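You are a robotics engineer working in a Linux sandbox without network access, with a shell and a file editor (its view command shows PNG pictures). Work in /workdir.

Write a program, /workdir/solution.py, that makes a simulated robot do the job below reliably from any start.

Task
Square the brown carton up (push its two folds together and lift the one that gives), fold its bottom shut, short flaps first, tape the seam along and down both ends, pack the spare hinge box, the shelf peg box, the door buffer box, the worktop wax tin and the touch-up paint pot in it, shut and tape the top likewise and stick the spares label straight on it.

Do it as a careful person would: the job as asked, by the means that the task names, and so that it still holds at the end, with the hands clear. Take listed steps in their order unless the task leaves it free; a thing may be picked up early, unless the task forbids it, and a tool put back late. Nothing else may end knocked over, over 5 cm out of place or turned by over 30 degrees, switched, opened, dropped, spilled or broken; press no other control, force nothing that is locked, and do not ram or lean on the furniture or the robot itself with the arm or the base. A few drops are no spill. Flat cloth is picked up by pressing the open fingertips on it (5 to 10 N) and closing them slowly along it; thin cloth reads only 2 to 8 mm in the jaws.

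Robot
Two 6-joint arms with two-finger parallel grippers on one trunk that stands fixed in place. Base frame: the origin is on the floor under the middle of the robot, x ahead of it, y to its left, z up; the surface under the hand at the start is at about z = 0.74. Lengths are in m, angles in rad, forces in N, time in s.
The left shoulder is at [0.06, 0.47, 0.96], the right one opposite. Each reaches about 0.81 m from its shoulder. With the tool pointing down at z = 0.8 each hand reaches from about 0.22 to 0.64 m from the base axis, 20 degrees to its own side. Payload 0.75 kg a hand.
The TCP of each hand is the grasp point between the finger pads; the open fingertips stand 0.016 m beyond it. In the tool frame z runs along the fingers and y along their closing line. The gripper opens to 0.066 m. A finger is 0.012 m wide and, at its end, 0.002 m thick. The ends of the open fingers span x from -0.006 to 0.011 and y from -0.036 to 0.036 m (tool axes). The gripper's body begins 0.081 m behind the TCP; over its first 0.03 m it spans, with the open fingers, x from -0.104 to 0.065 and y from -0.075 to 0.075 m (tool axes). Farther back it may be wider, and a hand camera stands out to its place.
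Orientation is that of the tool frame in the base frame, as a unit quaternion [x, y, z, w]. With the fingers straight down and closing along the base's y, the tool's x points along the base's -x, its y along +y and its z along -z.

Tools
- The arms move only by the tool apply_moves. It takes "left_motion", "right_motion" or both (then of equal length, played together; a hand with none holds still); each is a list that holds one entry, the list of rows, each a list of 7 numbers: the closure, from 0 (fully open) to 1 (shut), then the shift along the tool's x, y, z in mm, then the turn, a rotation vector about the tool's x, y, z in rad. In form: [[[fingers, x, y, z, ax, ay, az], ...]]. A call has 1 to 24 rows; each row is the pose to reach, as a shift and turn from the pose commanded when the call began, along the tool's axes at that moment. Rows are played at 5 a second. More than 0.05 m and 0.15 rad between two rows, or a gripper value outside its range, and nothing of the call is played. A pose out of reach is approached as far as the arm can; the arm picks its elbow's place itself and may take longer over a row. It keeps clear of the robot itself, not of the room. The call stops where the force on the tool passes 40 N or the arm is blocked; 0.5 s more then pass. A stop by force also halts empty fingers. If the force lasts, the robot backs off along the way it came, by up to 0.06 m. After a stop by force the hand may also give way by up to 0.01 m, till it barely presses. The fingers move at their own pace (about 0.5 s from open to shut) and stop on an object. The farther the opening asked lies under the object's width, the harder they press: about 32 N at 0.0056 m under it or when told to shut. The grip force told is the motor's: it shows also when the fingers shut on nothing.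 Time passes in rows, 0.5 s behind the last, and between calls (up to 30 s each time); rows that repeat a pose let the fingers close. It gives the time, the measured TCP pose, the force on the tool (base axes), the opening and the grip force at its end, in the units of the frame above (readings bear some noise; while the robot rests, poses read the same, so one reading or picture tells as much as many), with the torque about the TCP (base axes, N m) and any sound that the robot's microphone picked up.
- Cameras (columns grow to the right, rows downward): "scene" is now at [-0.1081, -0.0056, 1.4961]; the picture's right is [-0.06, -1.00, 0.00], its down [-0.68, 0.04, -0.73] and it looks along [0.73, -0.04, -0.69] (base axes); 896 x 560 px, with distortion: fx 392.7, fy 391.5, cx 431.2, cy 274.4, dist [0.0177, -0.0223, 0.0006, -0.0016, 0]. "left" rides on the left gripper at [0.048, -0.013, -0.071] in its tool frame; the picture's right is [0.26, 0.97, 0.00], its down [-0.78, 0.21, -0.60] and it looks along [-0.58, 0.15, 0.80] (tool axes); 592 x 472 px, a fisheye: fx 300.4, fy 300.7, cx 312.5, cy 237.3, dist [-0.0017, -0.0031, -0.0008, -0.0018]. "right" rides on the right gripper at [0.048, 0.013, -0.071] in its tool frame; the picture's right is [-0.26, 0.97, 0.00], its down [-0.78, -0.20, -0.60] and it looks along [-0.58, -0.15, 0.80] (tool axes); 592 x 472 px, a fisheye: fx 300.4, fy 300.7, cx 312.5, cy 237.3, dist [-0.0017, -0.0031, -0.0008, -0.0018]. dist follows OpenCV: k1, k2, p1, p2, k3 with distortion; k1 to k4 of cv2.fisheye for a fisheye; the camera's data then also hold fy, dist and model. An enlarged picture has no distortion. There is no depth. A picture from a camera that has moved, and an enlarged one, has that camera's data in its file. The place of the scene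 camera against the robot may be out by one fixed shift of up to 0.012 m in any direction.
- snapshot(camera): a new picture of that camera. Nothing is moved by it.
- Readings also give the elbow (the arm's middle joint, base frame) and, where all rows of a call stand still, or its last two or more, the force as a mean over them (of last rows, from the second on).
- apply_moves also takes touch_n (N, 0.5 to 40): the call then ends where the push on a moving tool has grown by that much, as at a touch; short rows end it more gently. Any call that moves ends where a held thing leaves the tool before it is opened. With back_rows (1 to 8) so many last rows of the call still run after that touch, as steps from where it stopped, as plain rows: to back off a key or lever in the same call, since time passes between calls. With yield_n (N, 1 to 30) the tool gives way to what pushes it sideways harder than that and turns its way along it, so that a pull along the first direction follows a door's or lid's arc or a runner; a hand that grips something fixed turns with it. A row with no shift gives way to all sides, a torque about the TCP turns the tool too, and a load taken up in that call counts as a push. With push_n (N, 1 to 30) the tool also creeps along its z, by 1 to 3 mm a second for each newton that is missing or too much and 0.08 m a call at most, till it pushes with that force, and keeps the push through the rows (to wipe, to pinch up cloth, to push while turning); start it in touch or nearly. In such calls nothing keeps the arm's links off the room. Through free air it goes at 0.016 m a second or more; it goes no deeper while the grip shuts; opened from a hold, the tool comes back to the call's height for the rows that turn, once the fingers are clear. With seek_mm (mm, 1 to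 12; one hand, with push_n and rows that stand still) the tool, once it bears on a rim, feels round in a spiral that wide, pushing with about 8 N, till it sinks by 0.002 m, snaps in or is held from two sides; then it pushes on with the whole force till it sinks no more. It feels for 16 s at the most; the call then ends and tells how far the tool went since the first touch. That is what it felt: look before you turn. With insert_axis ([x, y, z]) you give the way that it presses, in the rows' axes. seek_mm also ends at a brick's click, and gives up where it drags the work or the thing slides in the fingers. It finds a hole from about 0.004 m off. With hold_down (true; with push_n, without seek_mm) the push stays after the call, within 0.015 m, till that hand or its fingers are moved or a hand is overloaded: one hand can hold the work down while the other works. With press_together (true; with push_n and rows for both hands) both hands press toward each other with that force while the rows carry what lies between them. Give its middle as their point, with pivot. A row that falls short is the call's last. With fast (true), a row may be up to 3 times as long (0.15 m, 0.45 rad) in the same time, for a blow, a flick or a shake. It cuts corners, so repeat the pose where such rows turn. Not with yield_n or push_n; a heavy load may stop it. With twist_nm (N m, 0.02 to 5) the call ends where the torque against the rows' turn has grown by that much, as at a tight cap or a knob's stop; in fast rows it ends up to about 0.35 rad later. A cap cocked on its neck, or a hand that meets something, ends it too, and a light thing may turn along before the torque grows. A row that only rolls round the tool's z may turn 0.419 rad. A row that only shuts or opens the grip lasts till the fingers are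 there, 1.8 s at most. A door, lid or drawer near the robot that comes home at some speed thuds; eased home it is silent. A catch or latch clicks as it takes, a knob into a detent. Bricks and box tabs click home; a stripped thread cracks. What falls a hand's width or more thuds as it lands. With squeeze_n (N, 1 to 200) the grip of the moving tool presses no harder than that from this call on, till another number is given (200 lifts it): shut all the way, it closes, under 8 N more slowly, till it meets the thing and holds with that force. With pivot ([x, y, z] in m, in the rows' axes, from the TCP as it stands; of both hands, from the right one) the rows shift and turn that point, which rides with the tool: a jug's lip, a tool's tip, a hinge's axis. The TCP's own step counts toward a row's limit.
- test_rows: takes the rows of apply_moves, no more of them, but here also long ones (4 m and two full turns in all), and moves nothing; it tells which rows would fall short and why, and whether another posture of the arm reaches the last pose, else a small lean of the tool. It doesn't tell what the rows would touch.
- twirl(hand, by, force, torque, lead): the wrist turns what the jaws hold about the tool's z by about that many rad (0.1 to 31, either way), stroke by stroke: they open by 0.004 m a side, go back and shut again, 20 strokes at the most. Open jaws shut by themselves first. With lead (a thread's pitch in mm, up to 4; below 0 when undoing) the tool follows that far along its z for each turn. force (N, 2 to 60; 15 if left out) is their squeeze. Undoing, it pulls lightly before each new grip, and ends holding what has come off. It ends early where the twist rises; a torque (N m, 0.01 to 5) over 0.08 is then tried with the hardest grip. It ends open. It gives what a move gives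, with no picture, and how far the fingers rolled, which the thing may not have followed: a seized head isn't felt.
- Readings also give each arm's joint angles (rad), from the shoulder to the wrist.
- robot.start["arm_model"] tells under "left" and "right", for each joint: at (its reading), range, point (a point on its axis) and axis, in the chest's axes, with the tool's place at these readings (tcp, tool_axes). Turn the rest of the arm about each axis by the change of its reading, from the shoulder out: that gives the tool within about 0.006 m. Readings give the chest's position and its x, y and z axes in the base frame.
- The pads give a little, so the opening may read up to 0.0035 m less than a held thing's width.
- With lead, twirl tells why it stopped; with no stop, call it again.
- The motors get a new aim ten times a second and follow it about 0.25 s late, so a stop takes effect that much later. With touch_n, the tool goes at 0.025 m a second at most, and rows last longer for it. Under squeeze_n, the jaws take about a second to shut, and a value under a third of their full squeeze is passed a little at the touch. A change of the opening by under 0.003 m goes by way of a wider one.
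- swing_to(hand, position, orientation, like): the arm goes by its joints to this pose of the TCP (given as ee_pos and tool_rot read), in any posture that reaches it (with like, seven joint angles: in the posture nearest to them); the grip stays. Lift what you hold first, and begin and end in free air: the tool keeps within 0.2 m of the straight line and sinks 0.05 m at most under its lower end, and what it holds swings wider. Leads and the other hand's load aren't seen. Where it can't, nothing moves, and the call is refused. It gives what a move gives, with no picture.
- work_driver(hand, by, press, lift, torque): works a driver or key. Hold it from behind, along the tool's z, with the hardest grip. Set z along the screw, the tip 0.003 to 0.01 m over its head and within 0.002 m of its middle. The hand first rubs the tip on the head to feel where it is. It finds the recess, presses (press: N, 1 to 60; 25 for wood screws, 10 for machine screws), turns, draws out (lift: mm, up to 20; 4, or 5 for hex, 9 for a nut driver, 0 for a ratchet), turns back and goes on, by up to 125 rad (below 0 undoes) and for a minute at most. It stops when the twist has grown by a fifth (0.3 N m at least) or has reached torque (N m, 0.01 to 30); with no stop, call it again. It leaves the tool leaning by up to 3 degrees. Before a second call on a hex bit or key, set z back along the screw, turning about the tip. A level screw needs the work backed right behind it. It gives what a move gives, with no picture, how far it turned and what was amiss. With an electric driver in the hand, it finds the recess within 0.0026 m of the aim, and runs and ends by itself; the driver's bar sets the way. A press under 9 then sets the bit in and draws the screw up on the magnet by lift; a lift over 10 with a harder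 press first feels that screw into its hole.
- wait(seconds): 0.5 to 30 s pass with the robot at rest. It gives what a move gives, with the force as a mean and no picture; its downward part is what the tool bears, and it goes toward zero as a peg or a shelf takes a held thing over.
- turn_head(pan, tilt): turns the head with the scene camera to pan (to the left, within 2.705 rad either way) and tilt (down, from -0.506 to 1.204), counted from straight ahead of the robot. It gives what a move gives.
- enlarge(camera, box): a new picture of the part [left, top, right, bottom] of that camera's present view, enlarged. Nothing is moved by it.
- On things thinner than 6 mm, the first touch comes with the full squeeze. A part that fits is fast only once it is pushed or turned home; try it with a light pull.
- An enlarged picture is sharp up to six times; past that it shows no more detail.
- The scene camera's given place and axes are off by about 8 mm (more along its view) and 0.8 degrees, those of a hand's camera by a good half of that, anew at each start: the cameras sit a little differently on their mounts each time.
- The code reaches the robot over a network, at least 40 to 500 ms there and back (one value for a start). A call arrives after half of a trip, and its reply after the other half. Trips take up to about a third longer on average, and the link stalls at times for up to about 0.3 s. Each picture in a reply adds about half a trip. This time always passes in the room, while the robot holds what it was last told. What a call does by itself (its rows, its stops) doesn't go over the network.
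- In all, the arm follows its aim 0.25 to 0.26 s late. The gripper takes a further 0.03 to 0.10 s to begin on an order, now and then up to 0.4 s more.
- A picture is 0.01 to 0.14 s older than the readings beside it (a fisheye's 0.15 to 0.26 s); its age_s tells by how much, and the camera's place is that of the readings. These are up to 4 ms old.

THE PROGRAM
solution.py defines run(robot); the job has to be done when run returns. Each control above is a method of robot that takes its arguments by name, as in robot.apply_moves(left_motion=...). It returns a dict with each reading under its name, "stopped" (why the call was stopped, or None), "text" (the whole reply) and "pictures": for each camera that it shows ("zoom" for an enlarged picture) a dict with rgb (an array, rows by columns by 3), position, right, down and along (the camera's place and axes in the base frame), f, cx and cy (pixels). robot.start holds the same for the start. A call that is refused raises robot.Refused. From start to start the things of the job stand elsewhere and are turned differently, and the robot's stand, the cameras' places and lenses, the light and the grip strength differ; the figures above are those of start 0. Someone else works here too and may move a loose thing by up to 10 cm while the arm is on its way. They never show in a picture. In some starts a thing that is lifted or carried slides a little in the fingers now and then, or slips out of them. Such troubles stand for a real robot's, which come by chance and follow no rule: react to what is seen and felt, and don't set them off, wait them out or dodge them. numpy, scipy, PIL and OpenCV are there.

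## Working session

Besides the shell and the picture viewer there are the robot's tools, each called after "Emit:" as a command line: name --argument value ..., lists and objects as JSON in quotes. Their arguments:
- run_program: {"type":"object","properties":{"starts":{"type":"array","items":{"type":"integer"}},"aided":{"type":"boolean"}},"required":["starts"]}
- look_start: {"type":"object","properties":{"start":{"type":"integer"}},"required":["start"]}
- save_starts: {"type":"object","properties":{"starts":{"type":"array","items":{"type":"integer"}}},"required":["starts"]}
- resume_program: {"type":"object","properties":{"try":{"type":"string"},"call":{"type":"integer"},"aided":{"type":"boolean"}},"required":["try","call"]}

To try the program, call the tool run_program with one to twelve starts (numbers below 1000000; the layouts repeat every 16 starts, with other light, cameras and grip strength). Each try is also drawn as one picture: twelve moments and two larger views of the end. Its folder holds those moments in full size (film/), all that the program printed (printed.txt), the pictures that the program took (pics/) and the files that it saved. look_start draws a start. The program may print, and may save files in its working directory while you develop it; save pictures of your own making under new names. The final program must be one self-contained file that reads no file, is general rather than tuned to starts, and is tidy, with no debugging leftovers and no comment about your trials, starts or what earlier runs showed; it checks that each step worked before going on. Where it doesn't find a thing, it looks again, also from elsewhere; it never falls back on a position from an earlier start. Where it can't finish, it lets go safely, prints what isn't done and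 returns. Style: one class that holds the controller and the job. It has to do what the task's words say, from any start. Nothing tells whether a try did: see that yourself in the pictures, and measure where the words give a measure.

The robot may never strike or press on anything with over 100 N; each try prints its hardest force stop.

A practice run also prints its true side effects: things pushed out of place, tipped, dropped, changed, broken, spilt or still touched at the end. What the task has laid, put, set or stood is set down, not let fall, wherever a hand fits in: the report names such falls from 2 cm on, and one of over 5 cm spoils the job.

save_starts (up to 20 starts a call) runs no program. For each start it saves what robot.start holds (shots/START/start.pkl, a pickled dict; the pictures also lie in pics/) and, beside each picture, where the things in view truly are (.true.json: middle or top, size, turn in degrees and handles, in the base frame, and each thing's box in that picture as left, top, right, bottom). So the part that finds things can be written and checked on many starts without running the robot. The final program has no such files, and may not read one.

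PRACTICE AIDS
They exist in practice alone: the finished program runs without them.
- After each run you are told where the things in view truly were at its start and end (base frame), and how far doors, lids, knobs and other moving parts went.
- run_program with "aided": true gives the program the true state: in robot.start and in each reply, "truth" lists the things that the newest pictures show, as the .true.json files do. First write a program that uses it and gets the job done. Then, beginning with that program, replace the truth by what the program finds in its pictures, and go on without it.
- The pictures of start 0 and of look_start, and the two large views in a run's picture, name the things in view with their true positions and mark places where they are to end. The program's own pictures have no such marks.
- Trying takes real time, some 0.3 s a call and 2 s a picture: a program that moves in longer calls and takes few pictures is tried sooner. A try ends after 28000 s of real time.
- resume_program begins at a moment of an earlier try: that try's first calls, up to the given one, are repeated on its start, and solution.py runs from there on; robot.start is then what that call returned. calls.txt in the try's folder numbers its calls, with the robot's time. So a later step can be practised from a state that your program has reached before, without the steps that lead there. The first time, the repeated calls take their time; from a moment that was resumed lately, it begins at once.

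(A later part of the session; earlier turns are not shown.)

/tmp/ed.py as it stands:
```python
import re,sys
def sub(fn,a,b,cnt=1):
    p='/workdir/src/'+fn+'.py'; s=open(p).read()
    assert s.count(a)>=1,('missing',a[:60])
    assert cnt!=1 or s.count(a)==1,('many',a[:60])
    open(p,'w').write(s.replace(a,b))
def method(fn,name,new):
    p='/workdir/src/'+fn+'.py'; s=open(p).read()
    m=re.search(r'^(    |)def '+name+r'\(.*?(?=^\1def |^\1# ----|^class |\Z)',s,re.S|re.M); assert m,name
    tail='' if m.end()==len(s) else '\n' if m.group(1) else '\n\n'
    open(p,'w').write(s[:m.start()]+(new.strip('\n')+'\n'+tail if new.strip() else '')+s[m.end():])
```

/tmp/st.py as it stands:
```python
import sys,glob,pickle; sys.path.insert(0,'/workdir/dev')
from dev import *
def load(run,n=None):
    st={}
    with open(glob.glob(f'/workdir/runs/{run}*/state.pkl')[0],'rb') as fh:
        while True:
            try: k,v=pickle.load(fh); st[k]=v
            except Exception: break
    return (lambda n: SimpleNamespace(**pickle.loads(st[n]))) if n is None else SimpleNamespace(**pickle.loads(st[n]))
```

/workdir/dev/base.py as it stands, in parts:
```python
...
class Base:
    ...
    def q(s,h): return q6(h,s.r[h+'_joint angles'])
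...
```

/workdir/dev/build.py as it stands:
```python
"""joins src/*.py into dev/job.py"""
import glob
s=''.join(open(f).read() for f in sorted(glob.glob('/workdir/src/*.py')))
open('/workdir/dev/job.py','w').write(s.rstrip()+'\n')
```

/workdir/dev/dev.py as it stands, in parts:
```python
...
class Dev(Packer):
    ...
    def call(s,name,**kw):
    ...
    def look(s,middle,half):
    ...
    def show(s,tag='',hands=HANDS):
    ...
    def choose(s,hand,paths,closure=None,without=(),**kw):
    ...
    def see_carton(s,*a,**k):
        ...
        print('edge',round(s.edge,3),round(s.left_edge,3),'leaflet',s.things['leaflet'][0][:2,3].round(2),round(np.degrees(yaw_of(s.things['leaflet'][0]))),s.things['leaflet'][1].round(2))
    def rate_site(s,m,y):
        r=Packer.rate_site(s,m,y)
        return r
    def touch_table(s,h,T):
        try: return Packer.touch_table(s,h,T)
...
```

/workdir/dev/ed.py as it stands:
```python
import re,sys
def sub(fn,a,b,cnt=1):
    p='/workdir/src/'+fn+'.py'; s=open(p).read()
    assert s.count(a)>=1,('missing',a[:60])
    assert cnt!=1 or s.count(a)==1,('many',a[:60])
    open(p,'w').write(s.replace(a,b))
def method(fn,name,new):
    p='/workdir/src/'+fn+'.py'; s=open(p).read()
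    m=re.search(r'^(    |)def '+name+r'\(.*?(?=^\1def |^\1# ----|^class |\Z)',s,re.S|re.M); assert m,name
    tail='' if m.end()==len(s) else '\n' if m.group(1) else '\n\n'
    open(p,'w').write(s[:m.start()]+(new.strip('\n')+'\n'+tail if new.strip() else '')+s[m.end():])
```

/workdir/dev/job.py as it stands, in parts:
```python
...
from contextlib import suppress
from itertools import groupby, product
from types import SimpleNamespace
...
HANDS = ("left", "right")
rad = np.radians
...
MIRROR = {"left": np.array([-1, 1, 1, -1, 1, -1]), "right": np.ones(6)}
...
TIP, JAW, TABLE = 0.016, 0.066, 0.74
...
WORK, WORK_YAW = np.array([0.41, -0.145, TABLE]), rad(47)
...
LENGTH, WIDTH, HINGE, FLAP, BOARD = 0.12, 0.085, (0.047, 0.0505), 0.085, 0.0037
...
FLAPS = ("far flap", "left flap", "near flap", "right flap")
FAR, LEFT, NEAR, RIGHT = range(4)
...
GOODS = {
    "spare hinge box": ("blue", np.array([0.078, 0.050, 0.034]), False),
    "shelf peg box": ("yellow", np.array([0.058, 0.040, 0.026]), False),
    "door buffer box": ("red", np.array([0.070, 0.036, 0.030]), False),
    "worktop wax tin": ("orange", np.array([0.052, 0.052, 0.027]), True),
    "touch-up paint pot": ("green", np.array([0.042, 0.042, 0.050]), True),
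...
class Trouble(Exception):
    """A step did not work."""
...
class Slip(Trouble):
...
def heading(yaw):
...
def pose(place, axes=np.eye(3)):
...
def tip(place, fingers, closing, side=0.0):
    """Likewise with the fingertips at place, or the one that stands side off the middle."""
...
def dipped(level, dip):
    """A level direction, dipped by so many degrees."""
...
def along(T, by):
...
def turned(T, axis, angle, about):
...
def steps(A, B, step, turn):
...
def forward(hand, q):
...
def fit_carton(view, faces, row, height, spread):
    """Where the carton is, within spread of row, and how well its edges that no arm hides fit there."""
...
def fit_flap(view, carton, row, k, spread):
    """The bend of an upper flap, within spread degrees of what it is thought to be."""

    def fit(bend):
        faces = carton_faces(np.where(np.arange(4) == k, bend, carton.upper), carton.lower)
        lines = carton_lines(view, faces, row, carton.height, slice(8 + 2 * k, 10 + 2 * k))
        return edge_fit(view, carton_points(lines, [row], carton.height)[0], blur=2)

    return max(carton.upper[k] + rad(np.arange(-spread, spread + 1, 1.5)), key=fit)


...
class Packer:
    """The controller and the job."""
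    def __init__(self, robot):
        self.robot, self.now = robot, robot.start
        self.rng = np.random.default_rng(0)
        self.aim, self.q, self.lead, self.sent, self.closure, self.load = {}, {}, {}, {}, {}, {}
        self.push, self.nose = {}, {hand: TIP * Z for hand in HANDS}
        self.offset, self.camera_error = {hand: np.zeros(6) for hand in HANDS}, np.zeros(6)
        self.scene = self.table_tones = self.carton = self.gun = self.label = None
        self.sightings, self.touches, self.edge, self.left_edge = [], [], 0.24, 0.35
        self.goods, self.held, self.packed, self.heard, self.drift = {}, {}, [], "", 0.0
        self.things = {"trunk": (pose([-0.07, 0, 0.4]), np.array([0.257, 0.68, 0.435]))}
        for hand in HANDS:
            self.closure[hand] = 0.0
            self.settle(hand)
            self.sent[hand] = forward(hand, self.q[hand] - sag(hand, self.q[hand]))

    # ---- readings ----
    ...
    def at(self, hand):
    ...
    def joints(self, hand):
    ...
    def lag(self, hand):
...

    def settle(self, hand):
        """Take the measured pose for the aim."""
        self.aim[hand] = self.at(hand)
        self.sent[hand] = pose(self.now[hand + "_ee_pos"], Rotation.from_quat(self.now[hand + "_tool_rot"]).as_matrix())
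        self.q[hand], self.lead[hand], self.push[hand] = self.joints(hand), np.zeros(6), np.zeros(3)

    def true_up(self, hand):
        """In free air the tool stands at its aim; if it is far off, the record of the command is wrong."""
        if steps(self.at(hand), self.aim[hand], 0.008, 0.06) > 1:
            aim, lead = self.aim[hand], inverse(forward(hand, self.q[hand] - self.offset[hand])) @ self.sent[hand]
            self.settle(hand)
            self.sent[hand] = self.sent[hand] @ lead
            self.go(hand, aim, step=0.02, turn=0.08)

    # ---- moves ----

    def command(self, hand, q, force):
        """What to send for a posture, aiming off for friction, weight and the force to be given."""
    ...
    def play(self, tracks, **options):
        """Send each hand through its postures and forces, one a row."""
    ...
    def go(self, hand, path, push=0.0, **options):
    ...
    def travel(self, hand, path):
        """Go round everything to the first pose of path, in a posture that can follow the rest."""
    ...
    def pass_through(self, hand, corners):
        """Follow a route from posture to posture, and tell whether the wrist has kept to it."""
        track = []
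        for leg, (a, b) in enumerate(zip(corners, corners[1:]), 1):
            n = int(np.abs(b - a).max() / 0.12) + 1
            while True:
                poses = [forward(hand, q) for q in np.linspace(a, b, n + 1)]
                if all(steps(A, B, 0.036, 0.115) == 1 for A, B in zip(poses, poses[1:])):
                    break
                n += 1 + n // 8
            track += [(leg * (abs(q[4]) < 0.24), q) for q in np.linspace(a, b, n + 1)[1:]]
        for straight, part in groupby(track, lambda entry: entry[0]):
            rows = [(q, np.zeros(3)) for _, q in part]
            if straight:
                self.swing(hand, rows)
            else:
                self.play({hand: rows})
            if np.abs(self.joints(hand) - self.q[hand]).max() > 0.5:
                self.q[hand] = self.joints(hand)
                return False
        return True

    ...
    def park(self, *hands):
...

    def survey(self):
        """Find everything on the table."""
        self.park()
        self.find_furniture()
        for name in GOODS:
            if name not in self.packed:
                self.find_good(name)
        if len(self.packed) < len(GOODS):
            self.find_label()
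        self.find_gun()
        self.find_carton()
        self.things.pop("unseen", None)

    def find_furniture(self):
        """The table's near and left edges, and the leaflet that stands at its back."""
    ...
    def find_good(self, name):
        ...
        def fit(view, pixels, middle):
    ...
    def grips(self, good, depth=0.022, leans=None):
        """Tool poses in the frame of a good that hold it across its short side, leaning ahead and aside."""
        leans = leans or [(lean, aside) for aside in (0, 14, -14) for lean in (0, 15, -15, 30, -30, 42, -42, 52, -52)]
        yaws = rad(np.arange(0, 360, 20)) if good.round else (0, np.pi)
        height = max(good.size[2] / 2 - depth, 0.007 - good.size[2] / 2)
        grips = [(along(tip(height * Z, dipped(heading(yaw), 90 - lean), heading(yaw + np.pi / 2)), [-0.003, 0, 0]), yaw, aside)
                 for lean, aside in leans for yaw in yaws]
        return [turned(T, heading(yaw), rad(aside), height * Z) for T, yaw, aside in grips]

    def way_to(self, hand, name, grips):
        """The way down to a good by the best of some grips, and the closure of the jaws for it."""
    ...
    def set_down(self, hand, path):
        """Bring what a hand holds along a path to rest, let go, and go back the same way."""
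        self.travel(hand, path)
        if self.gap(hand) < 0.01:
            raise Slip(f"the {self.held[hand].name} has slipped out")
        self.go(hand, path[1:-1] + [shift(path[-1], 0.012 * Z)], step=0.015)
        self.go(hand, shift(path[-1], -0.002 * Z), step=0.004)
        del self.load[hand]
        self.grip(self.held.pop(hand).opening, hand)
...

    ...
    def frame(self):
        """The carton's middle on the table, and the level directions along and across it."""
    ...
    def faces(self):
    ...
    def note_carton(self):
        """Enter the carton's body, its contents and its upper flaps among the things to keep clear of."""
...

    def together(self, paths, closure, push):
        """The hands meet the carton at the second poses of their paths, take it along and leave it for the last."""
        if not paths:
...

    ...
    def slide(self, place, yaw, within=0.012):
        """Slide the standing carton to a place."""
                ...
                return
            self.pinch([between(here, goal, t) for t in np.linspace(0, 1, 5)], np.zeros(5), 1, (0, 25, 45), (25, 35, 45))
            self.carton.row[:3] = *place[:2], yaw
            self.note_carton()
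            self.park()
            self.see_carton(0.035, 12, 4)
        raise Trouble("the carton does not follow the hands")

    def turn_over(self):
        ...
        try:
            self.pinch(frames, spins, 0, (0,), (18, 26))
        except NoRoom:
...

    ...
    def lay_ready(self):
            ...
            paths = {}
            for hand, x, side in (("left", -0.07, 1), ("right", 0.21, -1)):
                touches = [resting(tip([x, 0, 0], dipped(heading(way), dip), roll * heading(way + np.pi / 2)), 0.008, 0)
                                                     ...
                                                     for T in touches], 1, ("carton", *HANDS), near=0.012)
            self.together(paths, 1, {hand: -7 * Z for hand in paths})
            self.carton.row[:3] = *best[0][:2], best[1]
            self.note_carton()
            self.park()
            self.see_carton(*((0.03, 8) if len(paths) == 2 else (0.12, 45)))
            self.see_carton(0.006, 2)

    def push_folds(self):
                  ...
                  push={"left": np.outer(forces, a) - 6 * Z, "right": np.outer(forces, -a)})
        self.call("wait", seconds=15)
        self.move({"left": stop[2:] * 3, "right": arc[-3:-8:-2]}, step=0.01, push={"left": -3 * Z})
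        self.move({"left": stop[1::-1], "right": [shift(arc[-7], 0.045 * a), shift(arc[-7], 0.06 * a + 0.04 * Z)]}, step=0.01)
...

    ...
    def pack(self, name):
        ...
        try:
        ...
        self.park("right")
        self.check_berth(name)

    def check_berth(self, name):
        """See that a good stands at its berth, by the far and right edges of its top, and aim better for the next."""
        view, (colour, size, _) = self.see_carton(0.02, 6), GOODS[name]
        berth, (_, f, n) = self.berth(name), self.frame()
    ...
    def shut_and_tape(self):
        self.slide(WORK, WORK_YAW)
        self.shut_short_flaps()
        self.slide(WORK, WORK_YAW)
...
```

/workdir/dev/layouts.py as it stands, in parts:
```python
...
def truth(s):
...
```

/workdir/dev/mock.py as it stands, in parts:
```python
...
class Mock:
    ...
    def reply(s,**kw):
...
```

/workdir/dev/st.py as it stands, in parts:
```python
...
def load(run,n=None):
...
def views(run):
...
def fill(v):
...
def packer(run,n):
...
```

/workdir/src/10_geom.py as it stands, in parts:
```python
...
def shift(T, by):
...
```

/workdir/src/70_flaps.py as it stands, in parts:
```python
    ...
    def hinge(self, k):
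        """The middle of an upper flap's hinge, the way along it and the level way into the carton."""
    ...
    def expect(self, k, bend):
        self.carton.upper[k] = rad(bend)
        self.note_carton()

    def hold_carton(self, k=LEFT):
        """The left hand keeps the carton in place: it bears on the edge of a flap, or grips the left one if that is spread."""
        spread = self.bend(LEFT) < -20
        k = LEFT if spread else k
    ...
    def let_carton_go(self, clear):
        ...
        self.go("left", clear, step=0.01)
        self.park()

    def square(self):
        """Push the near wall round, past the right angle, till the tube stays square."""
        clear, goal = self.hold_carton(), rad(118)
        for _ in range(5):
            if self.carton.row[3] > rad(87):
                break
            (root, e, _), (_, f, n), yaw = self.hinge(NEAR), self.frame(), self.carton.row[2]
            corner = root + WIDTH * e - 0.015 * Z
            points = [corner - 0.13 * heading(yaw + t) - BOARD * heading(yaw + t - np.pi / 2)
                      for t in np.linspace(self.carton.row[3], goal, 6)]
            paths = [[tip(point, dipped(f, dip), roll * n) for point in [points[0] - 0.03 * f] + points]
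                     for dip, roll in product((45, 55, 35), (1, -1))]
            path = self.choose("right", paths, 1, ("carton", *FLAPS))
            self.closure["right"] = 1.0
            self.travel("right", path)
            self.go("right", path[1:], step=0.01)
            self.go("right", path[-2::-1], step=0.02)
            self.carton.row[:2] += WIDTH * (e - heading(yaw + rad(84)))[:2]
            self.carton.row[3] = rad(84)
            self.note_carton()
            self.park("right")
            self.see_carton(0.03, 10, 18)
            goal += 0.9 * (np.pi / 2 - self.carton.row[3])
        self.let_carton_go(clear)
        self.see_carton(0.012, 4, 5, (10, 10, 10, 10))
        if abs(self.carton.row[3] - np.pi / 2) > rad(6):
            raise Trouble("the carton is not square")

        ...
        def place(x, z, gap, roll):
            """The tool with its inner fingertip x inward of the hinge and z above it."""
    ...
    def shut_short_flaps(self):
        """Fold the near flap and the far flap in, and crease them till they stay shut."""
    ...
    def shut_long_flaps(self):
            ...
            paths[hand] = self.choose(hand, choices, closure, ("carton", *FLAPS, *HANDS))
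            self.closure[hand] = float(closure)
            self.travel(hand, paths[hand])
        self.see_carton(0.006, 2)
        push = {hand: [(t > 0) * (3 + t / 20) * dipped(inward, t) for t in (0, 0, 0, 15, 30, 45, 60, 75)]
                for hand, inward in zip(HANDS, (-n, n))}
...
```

View /workdir/tmp/m.png

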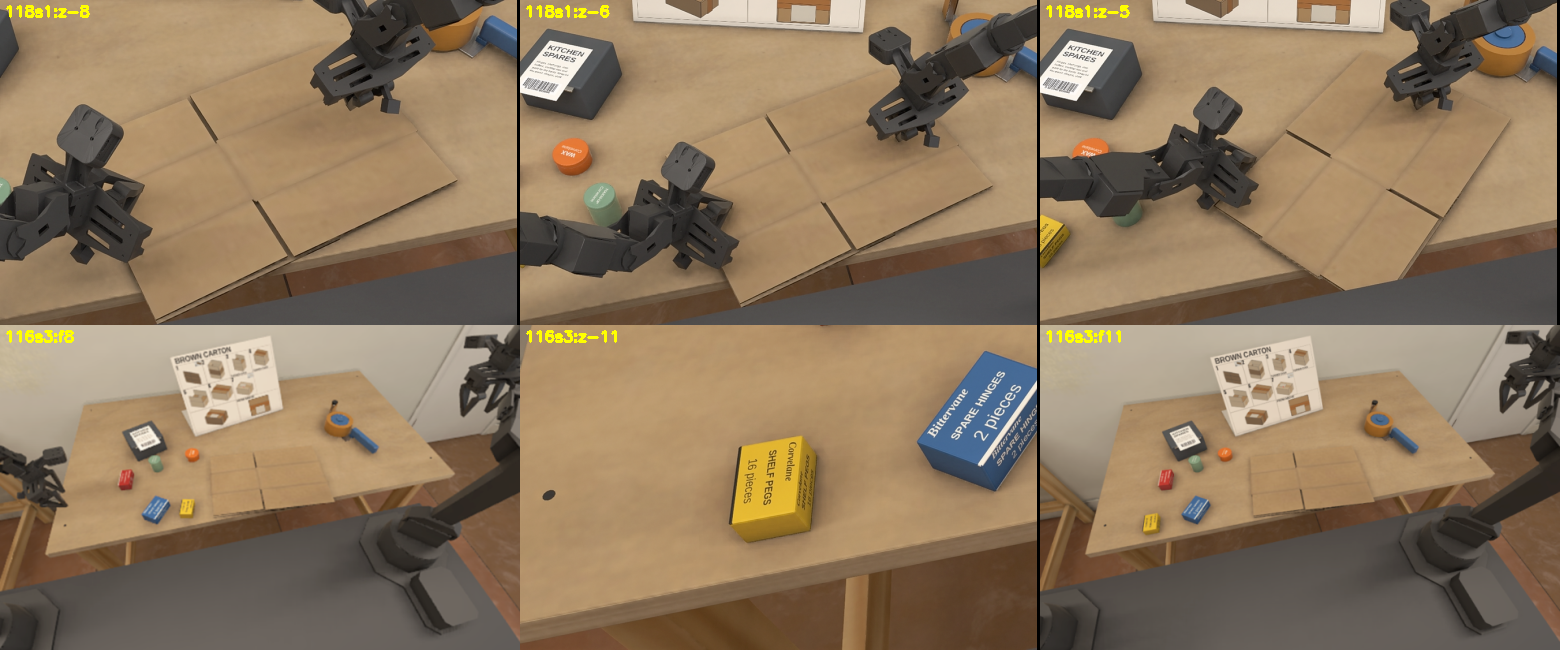

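```bash
cd /workdir; cat > solution.py <<'E'
import sys; sys.path.insert(0,'/workdir/dev')
from dev import *
def run(robot):
    s=Dev(robot,('116_start3',167)); name='worktop wax tin'; good=s.find_good(name)
    (above,T),opening=s.way_to('left',name,s.grips(good)); s.closure['left']=opening; s.travel('left',[above,T]); s.show('above','left')
    for h in (0.035,0.025,0.0135,0.007,0):
        s.go('left',shift(T,h*Z),step=0.008); s.show(h,'left'); print(((s.joints('left')-s.q['left'])*1000).round(),(s.lead['left']*1000).round()); s.look(T[:3,3],0.07)
    s.call('snapshot',camera='left')
E
sed -n '/^def sag/,/^def /p' src/10_geom.py
```

```text
def sag(hand, q):
    """How far the arm's own weight bends each joint."""
    elbow, wrist, _, axes = links(hand, q)
    out = heading(q[0])
    e, w = (elbow - SHOULDER[hand]) @ out, (wrist - SHOULDER[hand]) @ out
    p = w + HAND * axes[:, 2] @ out
    lift = levers(hand, q, wrist + HAND * axes[:, 2])[:, 2]
    return np.array([0, 0.0195 * w + 0.022 * e + 0.0136 * p, 0.021 * (w - e) + 0.008 * (p - e),
                     -0.044 * lift[3], -0.025 * lift[4], 0])


def hand_balls(closure):
```

Emit:
resume_program --try "116_start3" --call 167 --aided true

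```text
start 3: the program crashed; ended at 303 s after 1 calls; force stops 0; side effects: spares pins is still touched; picture: runs/119_start3/film.png
truly, at the start (base frame, m): brown carton middle [0.446, -0.131, 0.742], turned -95.0 degrees; spare hinge box middle [0.383, 0.174, 0.757], turned -34.0 degrees; brown carton inside top [0.402, -0.126, 0.828], turned -95.0 degrees; shelf peg box middle [0.367, 0.077, 0.753], turned 166.0 degrees; door buffer box middle [0.536, 0.276, 0.755], turned 175.0 degrees; worktop wax tin middle [0.608, 0.039, 0.753], turned 162.0 degrees; touch-up paint pot middle [0.581, 0.171, 0.765], turned 164.0 degrees; spares label middle [0.675, 0.196, 0.815], turned -68.0 degrees; brown carton left bottom flap middle [0.36, -0.087, 0.749], turned to 0.0 degrees (shut 90.0, open 0.0); brown carton front bottom flap middle [0.353, -0.122, 0.742], turned to 0.0 degrees (shut 90.0, open 0.0); brown carton left wall middle [0.45, -0.096, 0.749], turned to 2.0 degrees (shut 90.0, open 0.0); brown carton back bottom flap middle [0.337, -0.291, 0.752], turned to 0.0 degrees (shut 90.0, open 0.0); brown carton back wall middle [0.431, -0.3, 0.752], turned to 178.0 degrees (shut 90.0, open 0.0); brown carton left top flap middle [0.539, -0.104, 0.749], turned to 0.0 degrees (shut 90.0, open 0.0); brown carton right bottom flap middle [0.338, -0.326, 0.745], turned to -0.0 degrees (shut 90.0, open 0.0); brown carton front top flap middle [0.54, -0.139, 0.742], turned to 0.0 degrees (shut 90.0, open 0.0)
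truly, at the end (base frame, m): brown carton middle [0.446, -0.131, 0.742], turned -95.0 degrees; spare hinge box middle [0.383, 0.174, 0.757], turned -34.0 degrees; brown carton inside top [0.402, -0.126, 0.828], turned -95.0 degrees; shelf peg box middle [0.365, 0.311, 0.753], turned 180.0 degrees; door buffer box middle [0.536, 0.276, 0.755], turned 175.0 degrees; worktop wax tin middle [0.608, 0.039, 0.753], turned 162.0 degrees; touch-up paint pot middle [0.581, 0.171, 0.765], turned 164.0 degrees; spares label middle [0.675, 0.196, 0.815], turned -68.0 degrees; label feeder middle [0.699, 0.206, 0.777], turned -68.0 degrees; brown carton left bottom flap middle [0.36, -0.087, 0.749], turned to 0.0 degrees (shut 90.0, open 0.0); brown carton left wall middle [0.45, -0.096, 0.749], turned to 2.0 degrees (shut 90.0, open 0.0); brown carton front bottom flap middle [0.353, -0.122, 0.742], turned to 0.0 degrees (shut 90.0, open 0.0); brown carton left top flap middle [0.539, -0.104, 0.749], turned to 0.0 degrees (shut 90.0, open 0.0)
truly, parts that move: brown carton left bottom flap turns from 90 (shut) to 0 (open) degrees: 0 at the start, 0 to 0 on the way, 0 at the end; brown carton front bottom flap turns from 90 (shut) to 0 (open) degrees: 0 at the start, 0 to 0 on the way, 0 at the end; brown carton left wall turns from 90 (shut) to 0 (open) degrees: 2 at the start, 2 to 2 on the way, 2 at the end; brown carton back bottom flap turns from 90 (shut) to 0 (open) degrees: 0 at the start, 0 to 0 on the way, 0 at the end; brown carton back wall turns from 90 (shut) to 0 (open) degrees: 178 at the start, 178 to 178 on the way, 178 at the end; brown carton left top flap turns from 90 (shut) to 0 (open) degrees: 0 at the start, 0 to 0 on the way, 0 at the end; brown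 carton right bottom flap turns from 90 (shut) to 0 (open) degrees: -0 at the start, -0 to -0 on the way, -0 at the end; brown carton front top flap turns from 90 (shut) to 0 (open) degrees: 0 at the start, 0 to 0 on the way, 0 at the end
Traceback (most recent call last):
  File "solution.py", line 5, in run
    (above,T),opening=s.way_to('left',name,s.grips(good)); s.closure['left']=opening; s.travel('left',[above,T]); s.show('above','left')
                      ~~~~~~~~^^^^^^^^^^^^^^^^^^^^^^^^^^^
  File "/workdir/dev/job.py", line 1053, in way_to
    return self.choose(hand, paths, opening, (name, *HANDS), near=0.012), opening
           ~~~~~~~~~~~^^^^^^^^^^^^^^^^^^^^^^^^^^^^^^^^^^^^^^^^^^^^^^^^^^
  File "/workdir/dev/dev.py", line 124, in choose
    try: return Packer.choose(s,hand,paths,closure,without,**kw)
                ~~~~~~~~~~~~~^^^^^^^^^^^^^^^^^^^^^^^^^^^^^^^^^^^
  File "/workdir/dev/job.py", line 835, in choose
    raise NoRoom(f"the {hand} hand has no room for its work")
job.NoRoom: the left hand has no room for its work
```

```bash
cd /workdir; grep "^== clear" runs/116_start3/log.txt; sed -i "s/,167))/,169))/; s/name='worktop/s.held.clear(); s.load.clear(); name='worktop/" solution.py
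```

```text
== clear_away door buffer box [154] 227s
== clear_away spare hinge box [155] 229s
== clear_away touch-up paint pot [156] 230s
== clear_away shelf peg box [169] 249s
```

Emit:
resume_program --try "116_start3" --call 169

```text
start 3: the program ran to its end; ended at 319 s after 16 calls; force stops 0; side effects: none; picture: runs/120_start3/film.png
truly, at the start (base frame, m): brown carton middle [0.446, -0.131, 0.742], turned -95.0 degrees; spare hinge box middle [0.383, 0.174, 0.757], turned -34.0 degrees; brown carton inside top [0.402, -0.126, 0.828], turned -95.0 degrees; shelf peg box middle [0.367, 0.077, 0.753], turned 166.0 degrees; door buffer box middle [0.536, 0.276, 0.755], turned 175.0 degrees; worktop wax tin middle [0.608, 0.039, 0.753], turned 162.0 degrees; touch-up paint pot middle [0.581, 0.171, 0.765], turned 164.0 degrees; spares label middle [0.675, 0.196, 0.815], turned -68.0 degrees; brown carton left bottom flap middle [0.36, -0.087, 0.749], turned to 0.0 degrees (shut 90.0, open 0.0); brown carton front bottom flap middle [0.353, -0.122, 0.742], turned to 0.0 degrees (shut 90.0, open 0.0); brown carton left wall middle [0.45, -0.096, 0.749], turned to 2.0 degrees (shut 90.0, open 0.0); brown carton back bottom flap middle [0.337, -0.291, 0.752], turned to 0.0 degrees (shut 90.0, open 0.0); brown carton back wall middle [0.431, -0.3, 0.752], turned to 178.0 degrees (shut 90.0, open 0.0); brown carton left top flap middle [0.539, -0.104, 0.749], turned to 0.0 degrees (shut 90.0, open 0.0); brown carton right bottom flap middle [0.338, -0.326, 0.745], turned to -0.0 degrees (shut 90.0, open 0.0); brown carton front top flap middle [0.54, -0.139, 0.742], turned to 0.0 degrees (shut 90.0, open 0.0)
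truly, at the end (base frame, m): spare hinge box middle [0.383, 0.174, 0.757], turned -34.0 degrees; brown carton inside top [0.402, -0.126, 0.828], turned -95.0 degrees; shelf peg box middle [0.365, 0.311, 0.753], turned 180.0 degrees; door buffer box middle [0.536, 0.276, 0.755], turned 175.0 degrees; worktop wax tin middle [0.607, 0.037, 0.753], turned 162.0 degrees; touch-up paint pot middle [0.581, 0.171, 0.765], turned 164.0 degrees; spares label middle [0.675, 0.196, 0.815], turned -68.0 degrees; brown carton left top flap middle [0.539, -0.104, 0.749], turned to 0.0 degrees (shut 90.0, open 0.0); brown carton front top flap middle [0.54, -0.139, 0.742], turned to 0.0 degrees (shut 90.0, open 0.0); brown carton left wall middle [0.45, -0.096, 0.749], turned to 2.0 degrees (shut 90.0, open 0.0); label feeder middle [0.699, 0.206, 0.777], turned -68.0 degrees; brown carton left bottom flap middle [0.36, -0.087, 0.749], turned to 0.0 degrees (shut 90.0, open 0.0); brown carton front bottom flap middle [0.353, -0.122, 0.742], turned to 0.0 degrees (shut 90.0, open 0.0); carton leaflet middle [0.865, -0.166, 0.873], turned -77.0 degrees; brown carton back top flap middle [0.524, -0.308, 0.752], turned to 0.0 degrees (shut 90.0, open 0.0); brown carton back wall middle [0.431, -0.3, 0.752], turned to 178.0 degrees (shut 90.0, open 0.0)
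truly, parts that move: brown carton left bottom flap turns from 90 (shut) to 0 (open) degrees: 0 at the start, 0 to 0 on the way, 0 at the end; brown carton front bottom flap turns from 90 (shut) to 0 (open) degrees: 0 at the start, 0 to 0 on the way, 0 at the end; brown carton left wall turns from 90 (shut) to 0 (open) degrees: 2 at the start, 2 to 2 on the way, 2 at the end; brown carton back bottom flap turns from 90 (shut) to 0 (open) degrees: 0 at the start, 0 to 0 on the way, 0 at the end; brown carton back wall turns from 90 (shut) to 0 (open) degrees: 178 at the start, 178 to 178 on the way, 178 at the end; brown carton left top flap turns from 90 (shut) to 0 (open) degrees: 0 at the start, 0 to 0 on the way, 0 at the end; brown carton right bottom flap turns from 90 (shut) to 0 (open) degrees: -0 at the start, -0 to -0 on the way, -0 at the end; brown carton front top flap turns from 90 (shut) to 0 (open) degrees: 0 at the start, 0 to 0 on the way, 0 at the end
[174] above | l [0.59  0.034 0.804] e[-5.6 -8.  -0.6] 1.5d F[-2.  2.  2.] g66.2
[175] 0.035 | l [0.591 0.034 0.794] e[-4.7 -7.8 -0.7] 0.8d F[-1.  2.  2.] g66.2
[-13.   6. -11. -25.   4.  26.] [-5. 10. -9.  4. -3. -6.]
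[177] 0.025 | l [0.591 0.034 0.786] e[-4.1 -8.1  2. ] 0.8d F[-1.  1.  2.] g66.2
[-13.   2.  -8.   0.   2.   1.] [-5. 10. -9.  4. -3. -6.]
[179] 0.0135 | l [0.59  0.035 0.774] e[-5.  -7.1  0.8] 0.8d F[-1.  1.  2.] g66.2
[-13.   0.  -1.  23.   1. -20.] [-5. 10. -9.  4. -3. -6.]
[181] 0.007 | l [0.589 0.034 0.767] e[-6.1 -8.   0.5] 1.2d F[-1.  1.  3.] g66.2
[-13.  -1.  -2. -22.  -3.  27.] [-5. 10. -9.  4. -3. -6.]
[183] 0 | l [0.59  0.034 0.76 ] e[-5.8 -8.3  0.7] 1.1d F[-2.  1.  1.] g66.2
[-13.   0.  -2.  -1.  -5.   5.] [-5. 10. -9.  4. -3. -6.]
```

```bash
cd /workdir; sed -n '168,175p' runs/120_start3/calls.txt; cat > solution.py <<'E'
import sys; sys.path.insert(0,'/workdir/dev')
from dev import *
def run(robot):
    s=Dev(robot,('116_start3',169)); s.held.clear(); s.load.clear(); name='worktop wax tin'; good=s.find_good(name)
    def st(tag,h='left'): print(s.n,tag,((s.joints(h)-s.q[h])*1000).round(),(s.lead[h]*1000).round(),(s.lag(h)*1000).round(),s.q[h].round(2))
    c0=Dev.call
    def call(self,name,**kw):
        r=c0(self,name,**kw); st(name[:5]); return r
    Dev.call=call; st('start')
    (above,T),opening=s.way_to('left',name,s.grips(good)); s.closure['left']=opening; s.travel('left',[above,T])
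    s.call('wait',seconds=1)
    for d in (0.02,-0.02,-0.02,0.02,0.02,-0.02,0.1,-0.1):
        s.play({'left':[(s.q['left']+np.array([d*k/4,0,0,0,0,0]),np.zeros(3)) for k in (1,2,3,4)]})
E
```

```text
168 303.7 s apply_moves
169 305.2 s apply_moves
170 305.4 s enlarge
171 308.6 s apply_moves
172 309.8 s swing_to
173 310.9 s swing_to
174 311.8 s apply_moves
175 312.9 s apply_moves
```

Emit:
resume_program --try "116_start3" --call 169

```text
start 3: the program ran to its end; ended at 326 s after 14 calls; force stops 0; side effects: none; picture: runs/121_start3/film.png
truly, at the start (base frame, m): brown carton middle [0.446, -0.131, 0.742], turned -95.0 degrees; spare hinge box middle [0.383, 0.174, 0.757], turned -34.0 degrees; brown carton inside top [0.402, -0.126, 0.828], turned -95.0 degrees; shelf peg box middle [0.367, 0.077, 0.753], turned 166.0 degrees; door buffer box middle [0.536, 0.276, 0.755], turned 175.0 degrees; worktop wax tin middle [0.608, 0.039, 0.753], turned 162.0 degrees; touch-up paint pot middle [0.581, 0.171, 0.765], turned 164.0 degrees; spares label middle [0.675, 0.196, 0.815], turned -68.0 degrees; brown carton left bottom flap middle [0.36, -0.087, 0.749], turned to 0.0 degrees (shut 90.0, open 0.0); brown carton front bottom flap middle [0.353, -0.122, 0.742], turned to 0.0 degrees (shut 90.0, open 0.0); brown carton left wall middle [0.45, -0.096, 0.749], turned to 2.0 degrees (shut 90.0, open 0.0); brown carton back bottom flap middle [0.337, -0.291, 0.752], turned to 0.0 degrees (shut 90.0, open 0.0); brown carton back wall middle [0.431, -0.3, 0.752], turned to 178.0 degrees (shut 90.0, open 0.0); brown carton left top flap middle [0.539, -0.104, 0.749], turned to 0.0 degrees (shut 90.0, open 0.0); brown carton right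 bottom flap middle [0.338, -0.326, 0.745], turned to -0.0 degrees (shut 90.0, open 0.0); brown carton front top flap middle [0.54, -0.139, 0.742], turned to 0.0 degrees (shut 90.0, open 0.0)
truly, at the end (base frame, m): spare hinge box middle [0.383, 0.174, 0.757], turned -34.0 degrees; brown carton inside top [0.402, -0.126, 0.828], turned -95.0 degrees; shelf peg box middle [0.365, 0.311, 0.753], turned 180.0 degrees; door buffer box middle [0.536, 0.276, 0.755], turned 175.0 degrees; worktop wax tin middle [0.608, 0.039, 0.753], turned 162.0 degrees; touch-up paint pot middle [0.581, 0.171, 0.765], turned 164.0 degrees; spares label middle [0.675, 0.196, 0.815], turned -68.0 degrees; brown carton left top flap middle [0.539, -0.104, 0.749], turned to 0.0 degrees (shut 90.0, open 0.0); brown carton front top flap middle [0.54, -0.139, 0.742], turned to 0.0 degrees (shut 90.0, open 0.0); label feeder middle [0.699, 0.206, 0.777], turned -68.0 degrees; brown carton left wall middle [0.45, -0.096, 0.749], turned to 2.0 degrees (shut 90.0, open 0.0); brown carton left bottom flap middle [0.36, -0.087, 0.749], turned to 0.0 degrees (shut 90.0, open 0.0); brown carton front bottom flap middle [0.353, -0.122, 0.742], turned to 0.0 degrees (shut 90.0, open 0.0); carton leaflet middle [0.865, -0.166, 0.873], turned -77.0 degrees; brown carton back top flap middle [0.524, -0.308, 0.752], turned to 0.0 degrees (shut 90.0, open 0.0); brown carton back wall middle [0.431, -0.3, 0.752], turned to 178.0 degrees (shut 90.0, open 0.0)
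truly, parts that move: brown carton left bottom flap turns from 90 (shut) to 0 (open) degrees: 0 at the start, 0 to 0 on the way, 0 at the end; brown carton front bottom flap turns from 90 (shut) to 0 (open) degrees: 0 at the start, 0 to 0 on the way, 0 at the end; brown carton left wall turns from 90 (shut) to 0 (open) degrees: 2 at the start, 2 to 2 on the way, 2 at the end; brown carton back bottom flap turns from 90 (shut) to 0 (open) degrees: 0 at the start, 0 to 0 on the way, 0 at the end; brown carton back wall turns from 90 (shut) to 0 (open) degrees: 178 at the start, 178 to 178 on the way, 178 at the end; brown carton left top flap turns from 90 (shut) to 0 (open) degrees: 0 at the start, 0 to 0 on the way, 0 at the end; brown carton right bottom flap turns from 90 (shut) to 0 (open) degrees: -0 at the start, -0 to -0 on the way, -0 at the end; brown carton front top flap turns from 90 (shut) to 0 (open) degrees: 0 at the start, 0 to 0 on the way, 0 at the end
170 start [-2.  4. -4. -3.  1. 12.] [ -5. -10.  -9.  -4.   3.   6.] [ 0. -1. -0.] [-0.49  0.29  2.12  0.    0.73 -0.49]
171 apply [ -4.  -2.   1.  12.   2. -18.] [-5. 10. -9.  4. -3. -6.] [-1. -1.  1.] [-0.72  0.64  1.45  0.83  0.27 -0.88]
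172 swing [  -4.   -4.   -2. -102.   -0.   95.] [-5. 10. -9.  4. -3. -6.] [-3. -3.  2.] [-0.82  0.79  1.18  1.16  0.09 -1.04]
173 swing [ 12.  -4.   3.  25.  -1. -32.] [ 5. 10.  9. -4.  3. -6.] [5. 6. 2.] [-0.73  0.94  1.19  1.06  0.24 -1.21]
174 apply [-13.   4. -14. -60.   6.  76.] [-5. 10. -9. -4.  3.  6.] [-5. -8.  0.] [-0.73  0.94  1.19  1.06  0.24 -1.21]
175 wait [-14.   6. -16. -66.   6.  79.] [-5. 10. -9. -4.  3.  6.] [-6. -9. -0.] [-0.73  0.94  1.19  1.06  0.24 -1.21]
176 apply [-12.   6. -14. -53.   4.  60.] [ 5. 10. -9. -4.  3.  6.] [-5. -8. -1.] [-0.71  0.94  1.19  1.06  0.24 -1.21]
177 apply [ -9.   6. -16. -73.   8.  86.] [-5. 10. -9. -4.  3.  6.] [-4. -6. -1.] [-0.73  0.94  1.19  1.06  0.24 -1.21]
178 apply [ -8.   8. -18. -67.   4.  74.] [-5. 10. -9. -4.  3.  6.] [-3. -7. -1.] [-0.75  0.94  1.19  1.06  0.24 -1.21]
179 apply [ -9.   6. -16. -36.  -1.  50.] [ 5. 10. -9. -4.  3.  6.] [-3. -8.  1.] [-0.73  0.94  1.19  1.06  0.24 -1.21]
180 apply [-10.   6. -16. -27.  -1.  43.] [ 5. 10. -9. -4.  3.  6.] [-3. -8.  1.] [-0.71  0.94  1.19  1.06  0.24 -1.21]
181 apply [-11.   8. -16. -32.   6.  43.] [-5. 10. -9. -4.  3.  6.] [-3. -7. -0.] [-0.73  0.94  1.19  1.06  0.24 -1.21]
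182 apply [ -6.   8. -13. -36.  -1.  50.] [ 5. 10. -9. -4.  3.  6.] [-2. -6. -1.] [-0.63  0.94  1.19  1.06  0.24 -1.21]
183 apply [ -9.  11. -20. -50.   3.  62.] [-5. 10. -9. -4.  3.  6.] [-3. -7. -1.] [-0.73  0.94  1.19  1.06  0.24 -1.21]
```

```bash
cd /workdir; python3 - <<'E'
import sys; sys.path.insert(0,'dev')
from ed import *
method('30_motion','settle','''
    def settle(self, hand):
        """Take the measured pose for the aim."""
        self.aim[hand], self.q[hand] = self.at(hand), self.joints(hand)
        self.lead[hand], self.push[hand] = np.zeros(6), np.zeros(3)
''')
method('30_motion','true_up','''
    def true_up(self, hand):
        """In free air the tool should stand at its aim; what it lacks is put down to the record of the command."""
        for _ in range(2):
            if steps(self.at(hand), self.aim[hand], 0.004, 0.04) > 1:
                aim, self.q[hand] = self.aim[hand], self.joints(hand)
                self.sent[hand] = self.command(hand, self.q[hand], np.zeros(3))
                self.go(hand, aim, step=0.02, turn=0.08)
''')
sub('30_motion','''                self.settle(hand)
            why''','''                self.settle(hand)
                self.sent[hand] = forward(hand, self.q[hand] - self.offset[hand])
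            why''')
sub('30_motion','''        for straight, part in groupby(track, lambda entry: entry[0]):''','''        track[-2:] = [(0, q) for _, q in track[-2:]]
        for straight, part in groupby(track, lambda entry: entry[0]):''')
E
grep -n "def steps" -A4 src/10_geom.py; grep -n "def forward" -A8 src/10_geom.py; grep -n "def tip" -A6 src/10_geom.py;  grep -n "def resting" -A6 src/10_geom.py
python3 - <<'E'
import json,glob,sys,pickle; sys.path.insert(0,'/workdir/dev')
from job import *
for d in sorted(glob.glob('/workdir/shots/*/start.pkl'))[:4]:
    r=pickle.load(open(d,'rb'))
    for h in HANDS:
        T=forward(h,MIRROR[h]*np.delete(r[h+'_joint angles'],2)); print(((T[:3,3]-r[h+'_ee_pos'])*1000).round(1),(Rotation.from_matrix(T[:3,:3].T@Rotation.from_quat(r[h+'_tool_rot']).as_matrix()).as_rotvec()*1000).round(1))
E
```

```text
95:def steps(A, B, step, turn):
96-    far = np.linalg.norm(A[:3, 3] - B[:3, 3]) / step
97-    return max(1, int(np.ceil(max(far, np.linalg.norm(turn_between(A, B)) / turn) - 1e-6)))
98-
99-
117:def forward(hand, q):
118-    _, wrist, _, axes = links(hand, q)
119-    return pose(wrist + HAND * axes[:, 2], axes)
120-
121-
122-def postures(hand, T):
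123-    """The two sets of joint angles that give a tool pose; none if it is too far."""
124-    w = T[:3, 3] - HAND * T[:3, 2] - SHOULDER[hand]
125-    d = np.linalg.norm(w)
49:def tip(place, fingers, closing, side=0.0):
50-    """Likewise with the fingertips at place, or the one that stands side off the middle."""
51-    return along(tool(place, fingers, closing), [0, side, -TIP])
52-
53-
54-def dipped(level, dip):
55-    """A level direction, dipped by so many degrees."""
200:def resting(T, z, gap=JAW):
201-    """A tool pose raised or lowered till its fingertips reach down to z."""
202-    return shift(T, (z - finger_ends(T, gap)[:, 2].min()) * Z)
203-
204-
205-def arm_balls(hand, q, balls):
206-    """Middles and radii of the arm's balls for many postures, given those that ride with the tool."""
[-0.1 -0.6 -0.9] [-0.2 -0.9 -1. ]
[ 0.1  0.5 -0. ] [-0.4 -0.7  1. ]
[-0.5 -0.8 -0.1] [-0.9 -1.3 -2.1]
[-0.6  0.7 -0.6] [ 0.8 -2.   1.9]
[-0.1 -0.2 -0.2] [-0.4 -1.9 -1. ]
[ 0.2 -0.  -0.9] [-0.7 -2.1  2. ]
[ 0.1  0.8 -0. ] [ 2.2 -1.2  1. ]
[ 0.2  0.8 -0.5] [ 1.7 -1.5  0.8]
```

```bash
cd /workdir; python3 - <<'E'
import sys; sys.path.insert(0,'dev')
from ed import *
sub('30_motion','''                self.sent[hand] = forward(hand, self.q[hand] - self.offset[hand])
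''','''                self.sent[hand] = pose(reply[hand + "_ee_pos"], Rotation.from_quat(reply[hand + "_tool_rot"]).as_matrix())
''')
sub('50_goods','''        grips = [(along(tip(height * Z, dipped(heading(yaw), 90 - lean), heading(yaw + np.pi / 2)), [-0.003, 0, 0]), yaw, aside)
                 for lean, aside in leans for yaw in yaws]
        return [turned(T, heading(yaw), rad(aside), height * Z) for T, yaw, aside in grips]''','''        grips = []
        for (lean, aside), yaw in product(leans, yaws):
            end = height * Z + 0.007 * np.tan(rad(lean)) * heading(yaw)
            T = along(tip(end, dipped(heading(yaw), 90 - lean), heading(yaw + np.pi / 2)), [-0.003, 0, 0])
            grips.append(turned(T, heading(yaw), rad(aside), height * Z))
        return grips''')
sub('60_carton','(("left", -0.07, 1), ("right", 0.21, -1))','(("left", -0.08, 1), ("right", 0.125, -1))')
sub('60_carton','''            self.together(paths, 1, {hand: -7 * Z for hand in paths})
            self.carton.row[:3] = *best[0][:2], best[1]
            self.note_carton()
            self.park()
            self.see_carton(*((0.03, 8) if len(paths) == 2 else (0.12, 45)))
            self.see_carton(0.006, 2)
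''','''            self.closure.update(left=1.0, right=1.0)
            self.together(paths, {hand: -7 * Z for hand in paths})
            self.carton.row[:3] = *best[0][:2], best[1]
            self.find_carton()
''')
method('60_carton','find_carton','''
    def find_carton(self, bent=(0, 0, 0, 0)):
        """With the hands away, look for the carton where it should be and, if it is not plainly there, all round."""
        self.note_carton()
        self.park()
        carton = self.carton
        loose = max(*carton.upper, *carton.lower) < rad(70)
        with suppress(Trouble):
            return self.see_carton(0.03, 10, 12 if loose else 4, bent, least=0.28)
        view = self.look([*carton.row[:2], TABLE + 0.08], 0.42)
        angles = carton.row[3:] if not loose else rad([45, 68, 91, 114] if carton.height else [2, 24, 46, 68])
        fits = [fit_carton(view, self.faces(), [*carton.row[:3], angle], carton.height, [0.12, 0.12, rad(40), rad(12 if loose else 4)])
                for angle in angles]
        before, carton.row = carton.row, max(fits, key=lambda fit: fit[1])[0]
        try:
            return self.see_carton(0.012, 4, 6, bent)
        except Trouble:
            carton.row = before
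            raise
''')
sub('30_motion','''        self.scene = self.table_tones = self.carton = self.gun = self.label = None
''','''        self.scene = self.table_tones = self.gun = self.label = None
        self.carton = SimpleNamespace(row=np.array([0.42, -0.2, rad(-85), rad(2)]), height=None, upper=np.zeros(4), lower=np.zeros(4))
''')
sub('60_carton','''    def together(self, paths, closure, push):''','''    def together(self, paths, push):''')
sub('60_carton','''            self.closure[hand] = float(closure)
            self.travel(hand, path)
        self.see_carton(0.006, 2)
        push''','''            self.travel(hand, path)
        self.see_carton(0.006, 2)
        push''')
method('60_carton','pinch','''
    def pinch(self, frames, spins, turns, dips):
        """Press the long walls between the hands, and take the point between them through frames, spinning it.

        Open jaws that face their wall keep it from turning; a hand that has to come at a slant presses with shut ones.
        """
        paths, push = {}, {}
        for hand, side in zip(HANDS, (1, -1)):
            choices, wall = [], side * (WIDTH + BOARD) * Y
            for turn, dip, roll in product(turns, dips, (1, -1)):
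                way = heading(side * rad(turn - 90))
                T = tip(wall, way, roll * np.cross(Z, way))
                path = [F @ turned(turned(T, np.cross(Z, way), rad(dip) * np.cos(spin) ** 3, wall), Y, spin, wall)
                        for F, spin in zip(frames, spins)]
                choices.append([shift(path[0], side * 0.03 * frames[0][:3, 1])] + path + [shift(path[-1], side * 0.03 * frames[-1][:3, 1])])
            try:
                paths[hand], self.closure[hand] = self.choose(hand, choices[:2 * len(dips)], 0, ("carton", *FLAPS, *HANDS), near=0.012), 0.0
            except NoRoom:
                if len(turns) == 1:
                    raise
                paths[hand], self.closure[hand] = self.choose(hand, choices, 1, ("carton", *FLAPS, *HANDS), near=0.012), 1.0
            push[hand] = [-side * 5 * F[:3, 1] for F in frames]
        self.together(paths, push)
''')
sub('60_carton','''np.zeros(5), 1, (0, 25, 45), (25, 35, 45))
            self.carton.row[:3] = *place[:2], yaw
            self.note_carton()
            self.park()
            self.see_carton(0.035, 12, 4)
''','''np.zeros(5), (0, 25, 45), (25, 35, 45))
            self.carton.row[:3] = *place[:2], yaw
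            self.find_carton()
''')
sub('60_carton','spins, 0, (0,), (18, 26))','spins, (0,), (18, 26))',2)
sub('60_carton','''        self.note_carton()
        self.park()
        self.see_carton(0.04, 10, 3, (10, 10, 10, 10))
''','''        self.find_carton((10, 10, 10, 10))
''')
sub('60_carton','''        self.call("wait", seconds=15)
''','')
sub('60_carton','''        self.note_carton()
        self.park()
        self.see_carton(0.03, 10, 41)
        self.see_carton(0.006, 2, 3)
''','''        self.find_carton()
''')
sub('60_carton','''        self.note_carton()
        self.park("right")
        self.see_carton(0.04, 15, 15)
''','''        self.find_carton()
''')
sub('60_carton','''        self.find_carton()
        sites =''','''        sites =''')
method('70_flaps','square','''
    def square(self):
        """Push the near wall round, well past the right angle, till the tube stays square."""
        for _ in range(3):
            if self.carton.row[3] > rad(79):
                return
            clear = self.hold_carton()
            (root, e, _), (_, f, n), yaw = self.hinge(NEAR), self.frame(), self.carton.row[2]
            corner = root + WIDTH * e - 0.015 * Z
            points = [corner - 0.13 * heading(yaw + t) - BOARD * heading(yaw + t - np.pi / 2)
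                      for t in np.linspace(self.carton.row[3], rad(136), 7)]
            paths = [[tip(point, dipped(f, dip), roll * n) for point in [points[0] - 0.03 * f] + points]
                     for dip, roll in product((45, 55, 35), (1, -1))]
            path = self.choose("right", paths, 1, ("carton", *FLAPS))
            self.closure["right"] = 1.0
            self.travel("right", path)
            self.go("right", path[1:], step=0.01)
            self.go("right", path[-2::-1], step=0.02)
            self.carton.row[:2] += WIDTH * (e - heading(yaw + rad(82)))[:2]
            self.carton.row[3] = rad(82)
            self.note_carton()
            self.park("right")
            self.let_carton_go(clear)
            self.find_carton()
        if self.carton.row[3] < rad(75):
            raise Trouble("the carton is not square")
''')
sub('70_flaps','''                    self.park()
                self.see_carton(0.025, 8, 8, np.where(np.arange(4) == k, 45, 10))''','''                self.find_carton(np.where(np.arange(4) == k, 45, 10))''')
sub('70_flaps','''        self.park()
        self.see_carton(0.025, 8, 4, (10, 35, 10, 35))''','''        self.find_carton((10, 35, 10, 35))''')
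sub('75_tape','''        self.park()
        view = self.see_carton(0.03, 8, 3)''','''        view = self.find_carton()''')
sub('80_pack','''        self.park("right")
        self.check_berth''','''        self.check_berth''')
sub('80_pack','''self.see_carton(0.02, 6), GOODS''','''self.find_carton(), GOODS''')
method('40_eyes','survey','''
    def survey(self):
        """Find everything on the table; what the carton now hides counts as standing where it was last seen."""
        self.park()
        if self.carton.height is None:
            self.find_furniture()
        finders = {name: partial(self.find_good, name) for name in GOODS if name not in self.packed}
        for name, find in {**finders, "label feeder": self.find_label, "tape gun": self.find_gun}.items():
            with suppress(Trouble if name in self.things else ()):
                find()
        folded = min(self.carton.upper[[LEFT, RIGHT]]) > rad(30)
        self.find_carton(np.array([not folded, 1, not folded, 1]) * (150 if self.carton.height else 0))
        self.things.pop("unseen", None)
''')
sub('00_head','from itertools','from functools import partial\nfrom itertools')
sub('20_vision','''    return max(carton.upper[k] + rad(np.arange(-spread, spread + 1, 1.5)), key=fit)''','''    bends = carton.upper[k] + rad(np.arange(-spread, spread + 1, 1.5))
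    return max(bends[(bends > rad(-75)) & (bends < rad(110))], key=fit)''')
sub('90_job','''        self.slide(WORK, WORK_YAW)
        self.shut_short_flaps()''','''        self.slide(WORK, WORK_YAW, 0.025)
        self.shut_short_flaps()''')
p='dev/dev.py'; s=open(p).read()
s=s.replace('''    def rate_site(s,m,y):
        r=Packer.rate_site(s,m,y)
        return r
''','''    def true_up(s,h):
        e=s.lag(h); n=s.n; Packer.true_up(s,h)
        if s.n>n: print(f'[{n}] trim {h[0]}',(e*1000).round(),s.n-n,(s.lag(h)*1000).round(),s.q[h][4].round(2))
''')
open(p,'w').write(s)
E
python3 dev/build.py; python3 dev/lint.py; sed -n '/def shut_short_flaps/,/def top/p' src/70_flaps.py; cat > /tmp/f1.py <<'E'
import sys; sys.path.insert(0,'/workdir/dev')
from st import *
for run,n in (('116_start0',261),('116_start1',190),('116_start13',344)):
    v=fill(views(run)[n]); p=packer(run,n); c=p.carton; t0=time.time(); t=v.truth['brown carton']
    print(t['centre'],t['yaw'],c.row)
    for a in ([45, 68, 91, 114] if c.height else [2, 24, 46, 68]):
        r,f=fit_carton(v,p.faces(),[*c.row[:3],rad(a)],c.height,[0.12,0.12,rad(40),rad(12)]); print(r[:2].round(3),np.degrees(r[2:]).round(),round(f,2),round(time.time()-t0,1))
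E
OMP_NUM_THREADS=1 python3 /tmp/f1.py
```

```text
    def shut_short_flaps(self):
        """Fold the near flap and the far flap in, and crease them till they stay shut."""
        for k in (NEAR, FAR):
            for _ in range(4):
                if self.bend(k) > 84.5:
                    break
                if k == FAR and self.bend(k) < 25:
                    self.drag_far_flap()
                elif k == NEAR and self.bend(k) < 45:
                    clear = self.hold_carton(FAR)
                    self.crease(k)
                    self.let_carton_go(clear)
                else:
                    self.crease(k)
                self.find_carton(np.where(np.arange(4) == k, 45, 10))
            if self.bend(k) <= 79:
                raise Trouble("a short flap stands too high")

    def top(self):
[0.446, -0.193, 0.742] -76.0 [ 0.4242 -0.117  -1.3794  0.733 ]
[ 0.445 -0.187] [-76.   8.] 0.23 5.4
[ 0.483 -0.135] [-76.  39.] 0.17 9.7
[ 0.449 -0.175] [-76.  60.] 0.23 12.9
[ 0.448 -0.193] [-76.  68.] 0.37 16.8
[0.361, -0.167, 0.742] -48.0 [ 0.47   -0.13   -1.3963  0.0353]
[ 0.363 -0.166] [-48.   3.] 0.38 6.1
[ 0.352 -0.164] [-49.   9.] 0.34 10.4
[ 0.352 -0.174] [-50.  31.] 0.15 14.9
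[ 0.345 -0.181] [-48.  63.] 0.13 20.5
[0.366, -0.074, 0.876] -131.0 [ 0.41   -0.145   0.8203  1.3783]
[ 0.399 -0.156] [51. 60.] 0.28 5.5
[ 0.4   -0.155] [49. 63.] 0.34 11.6
[ 0.402 -0.152] [44. 76.] 0.16 18.0
[ 0.449 -0.102] [ 50. 113.] 0.22 23.1
```

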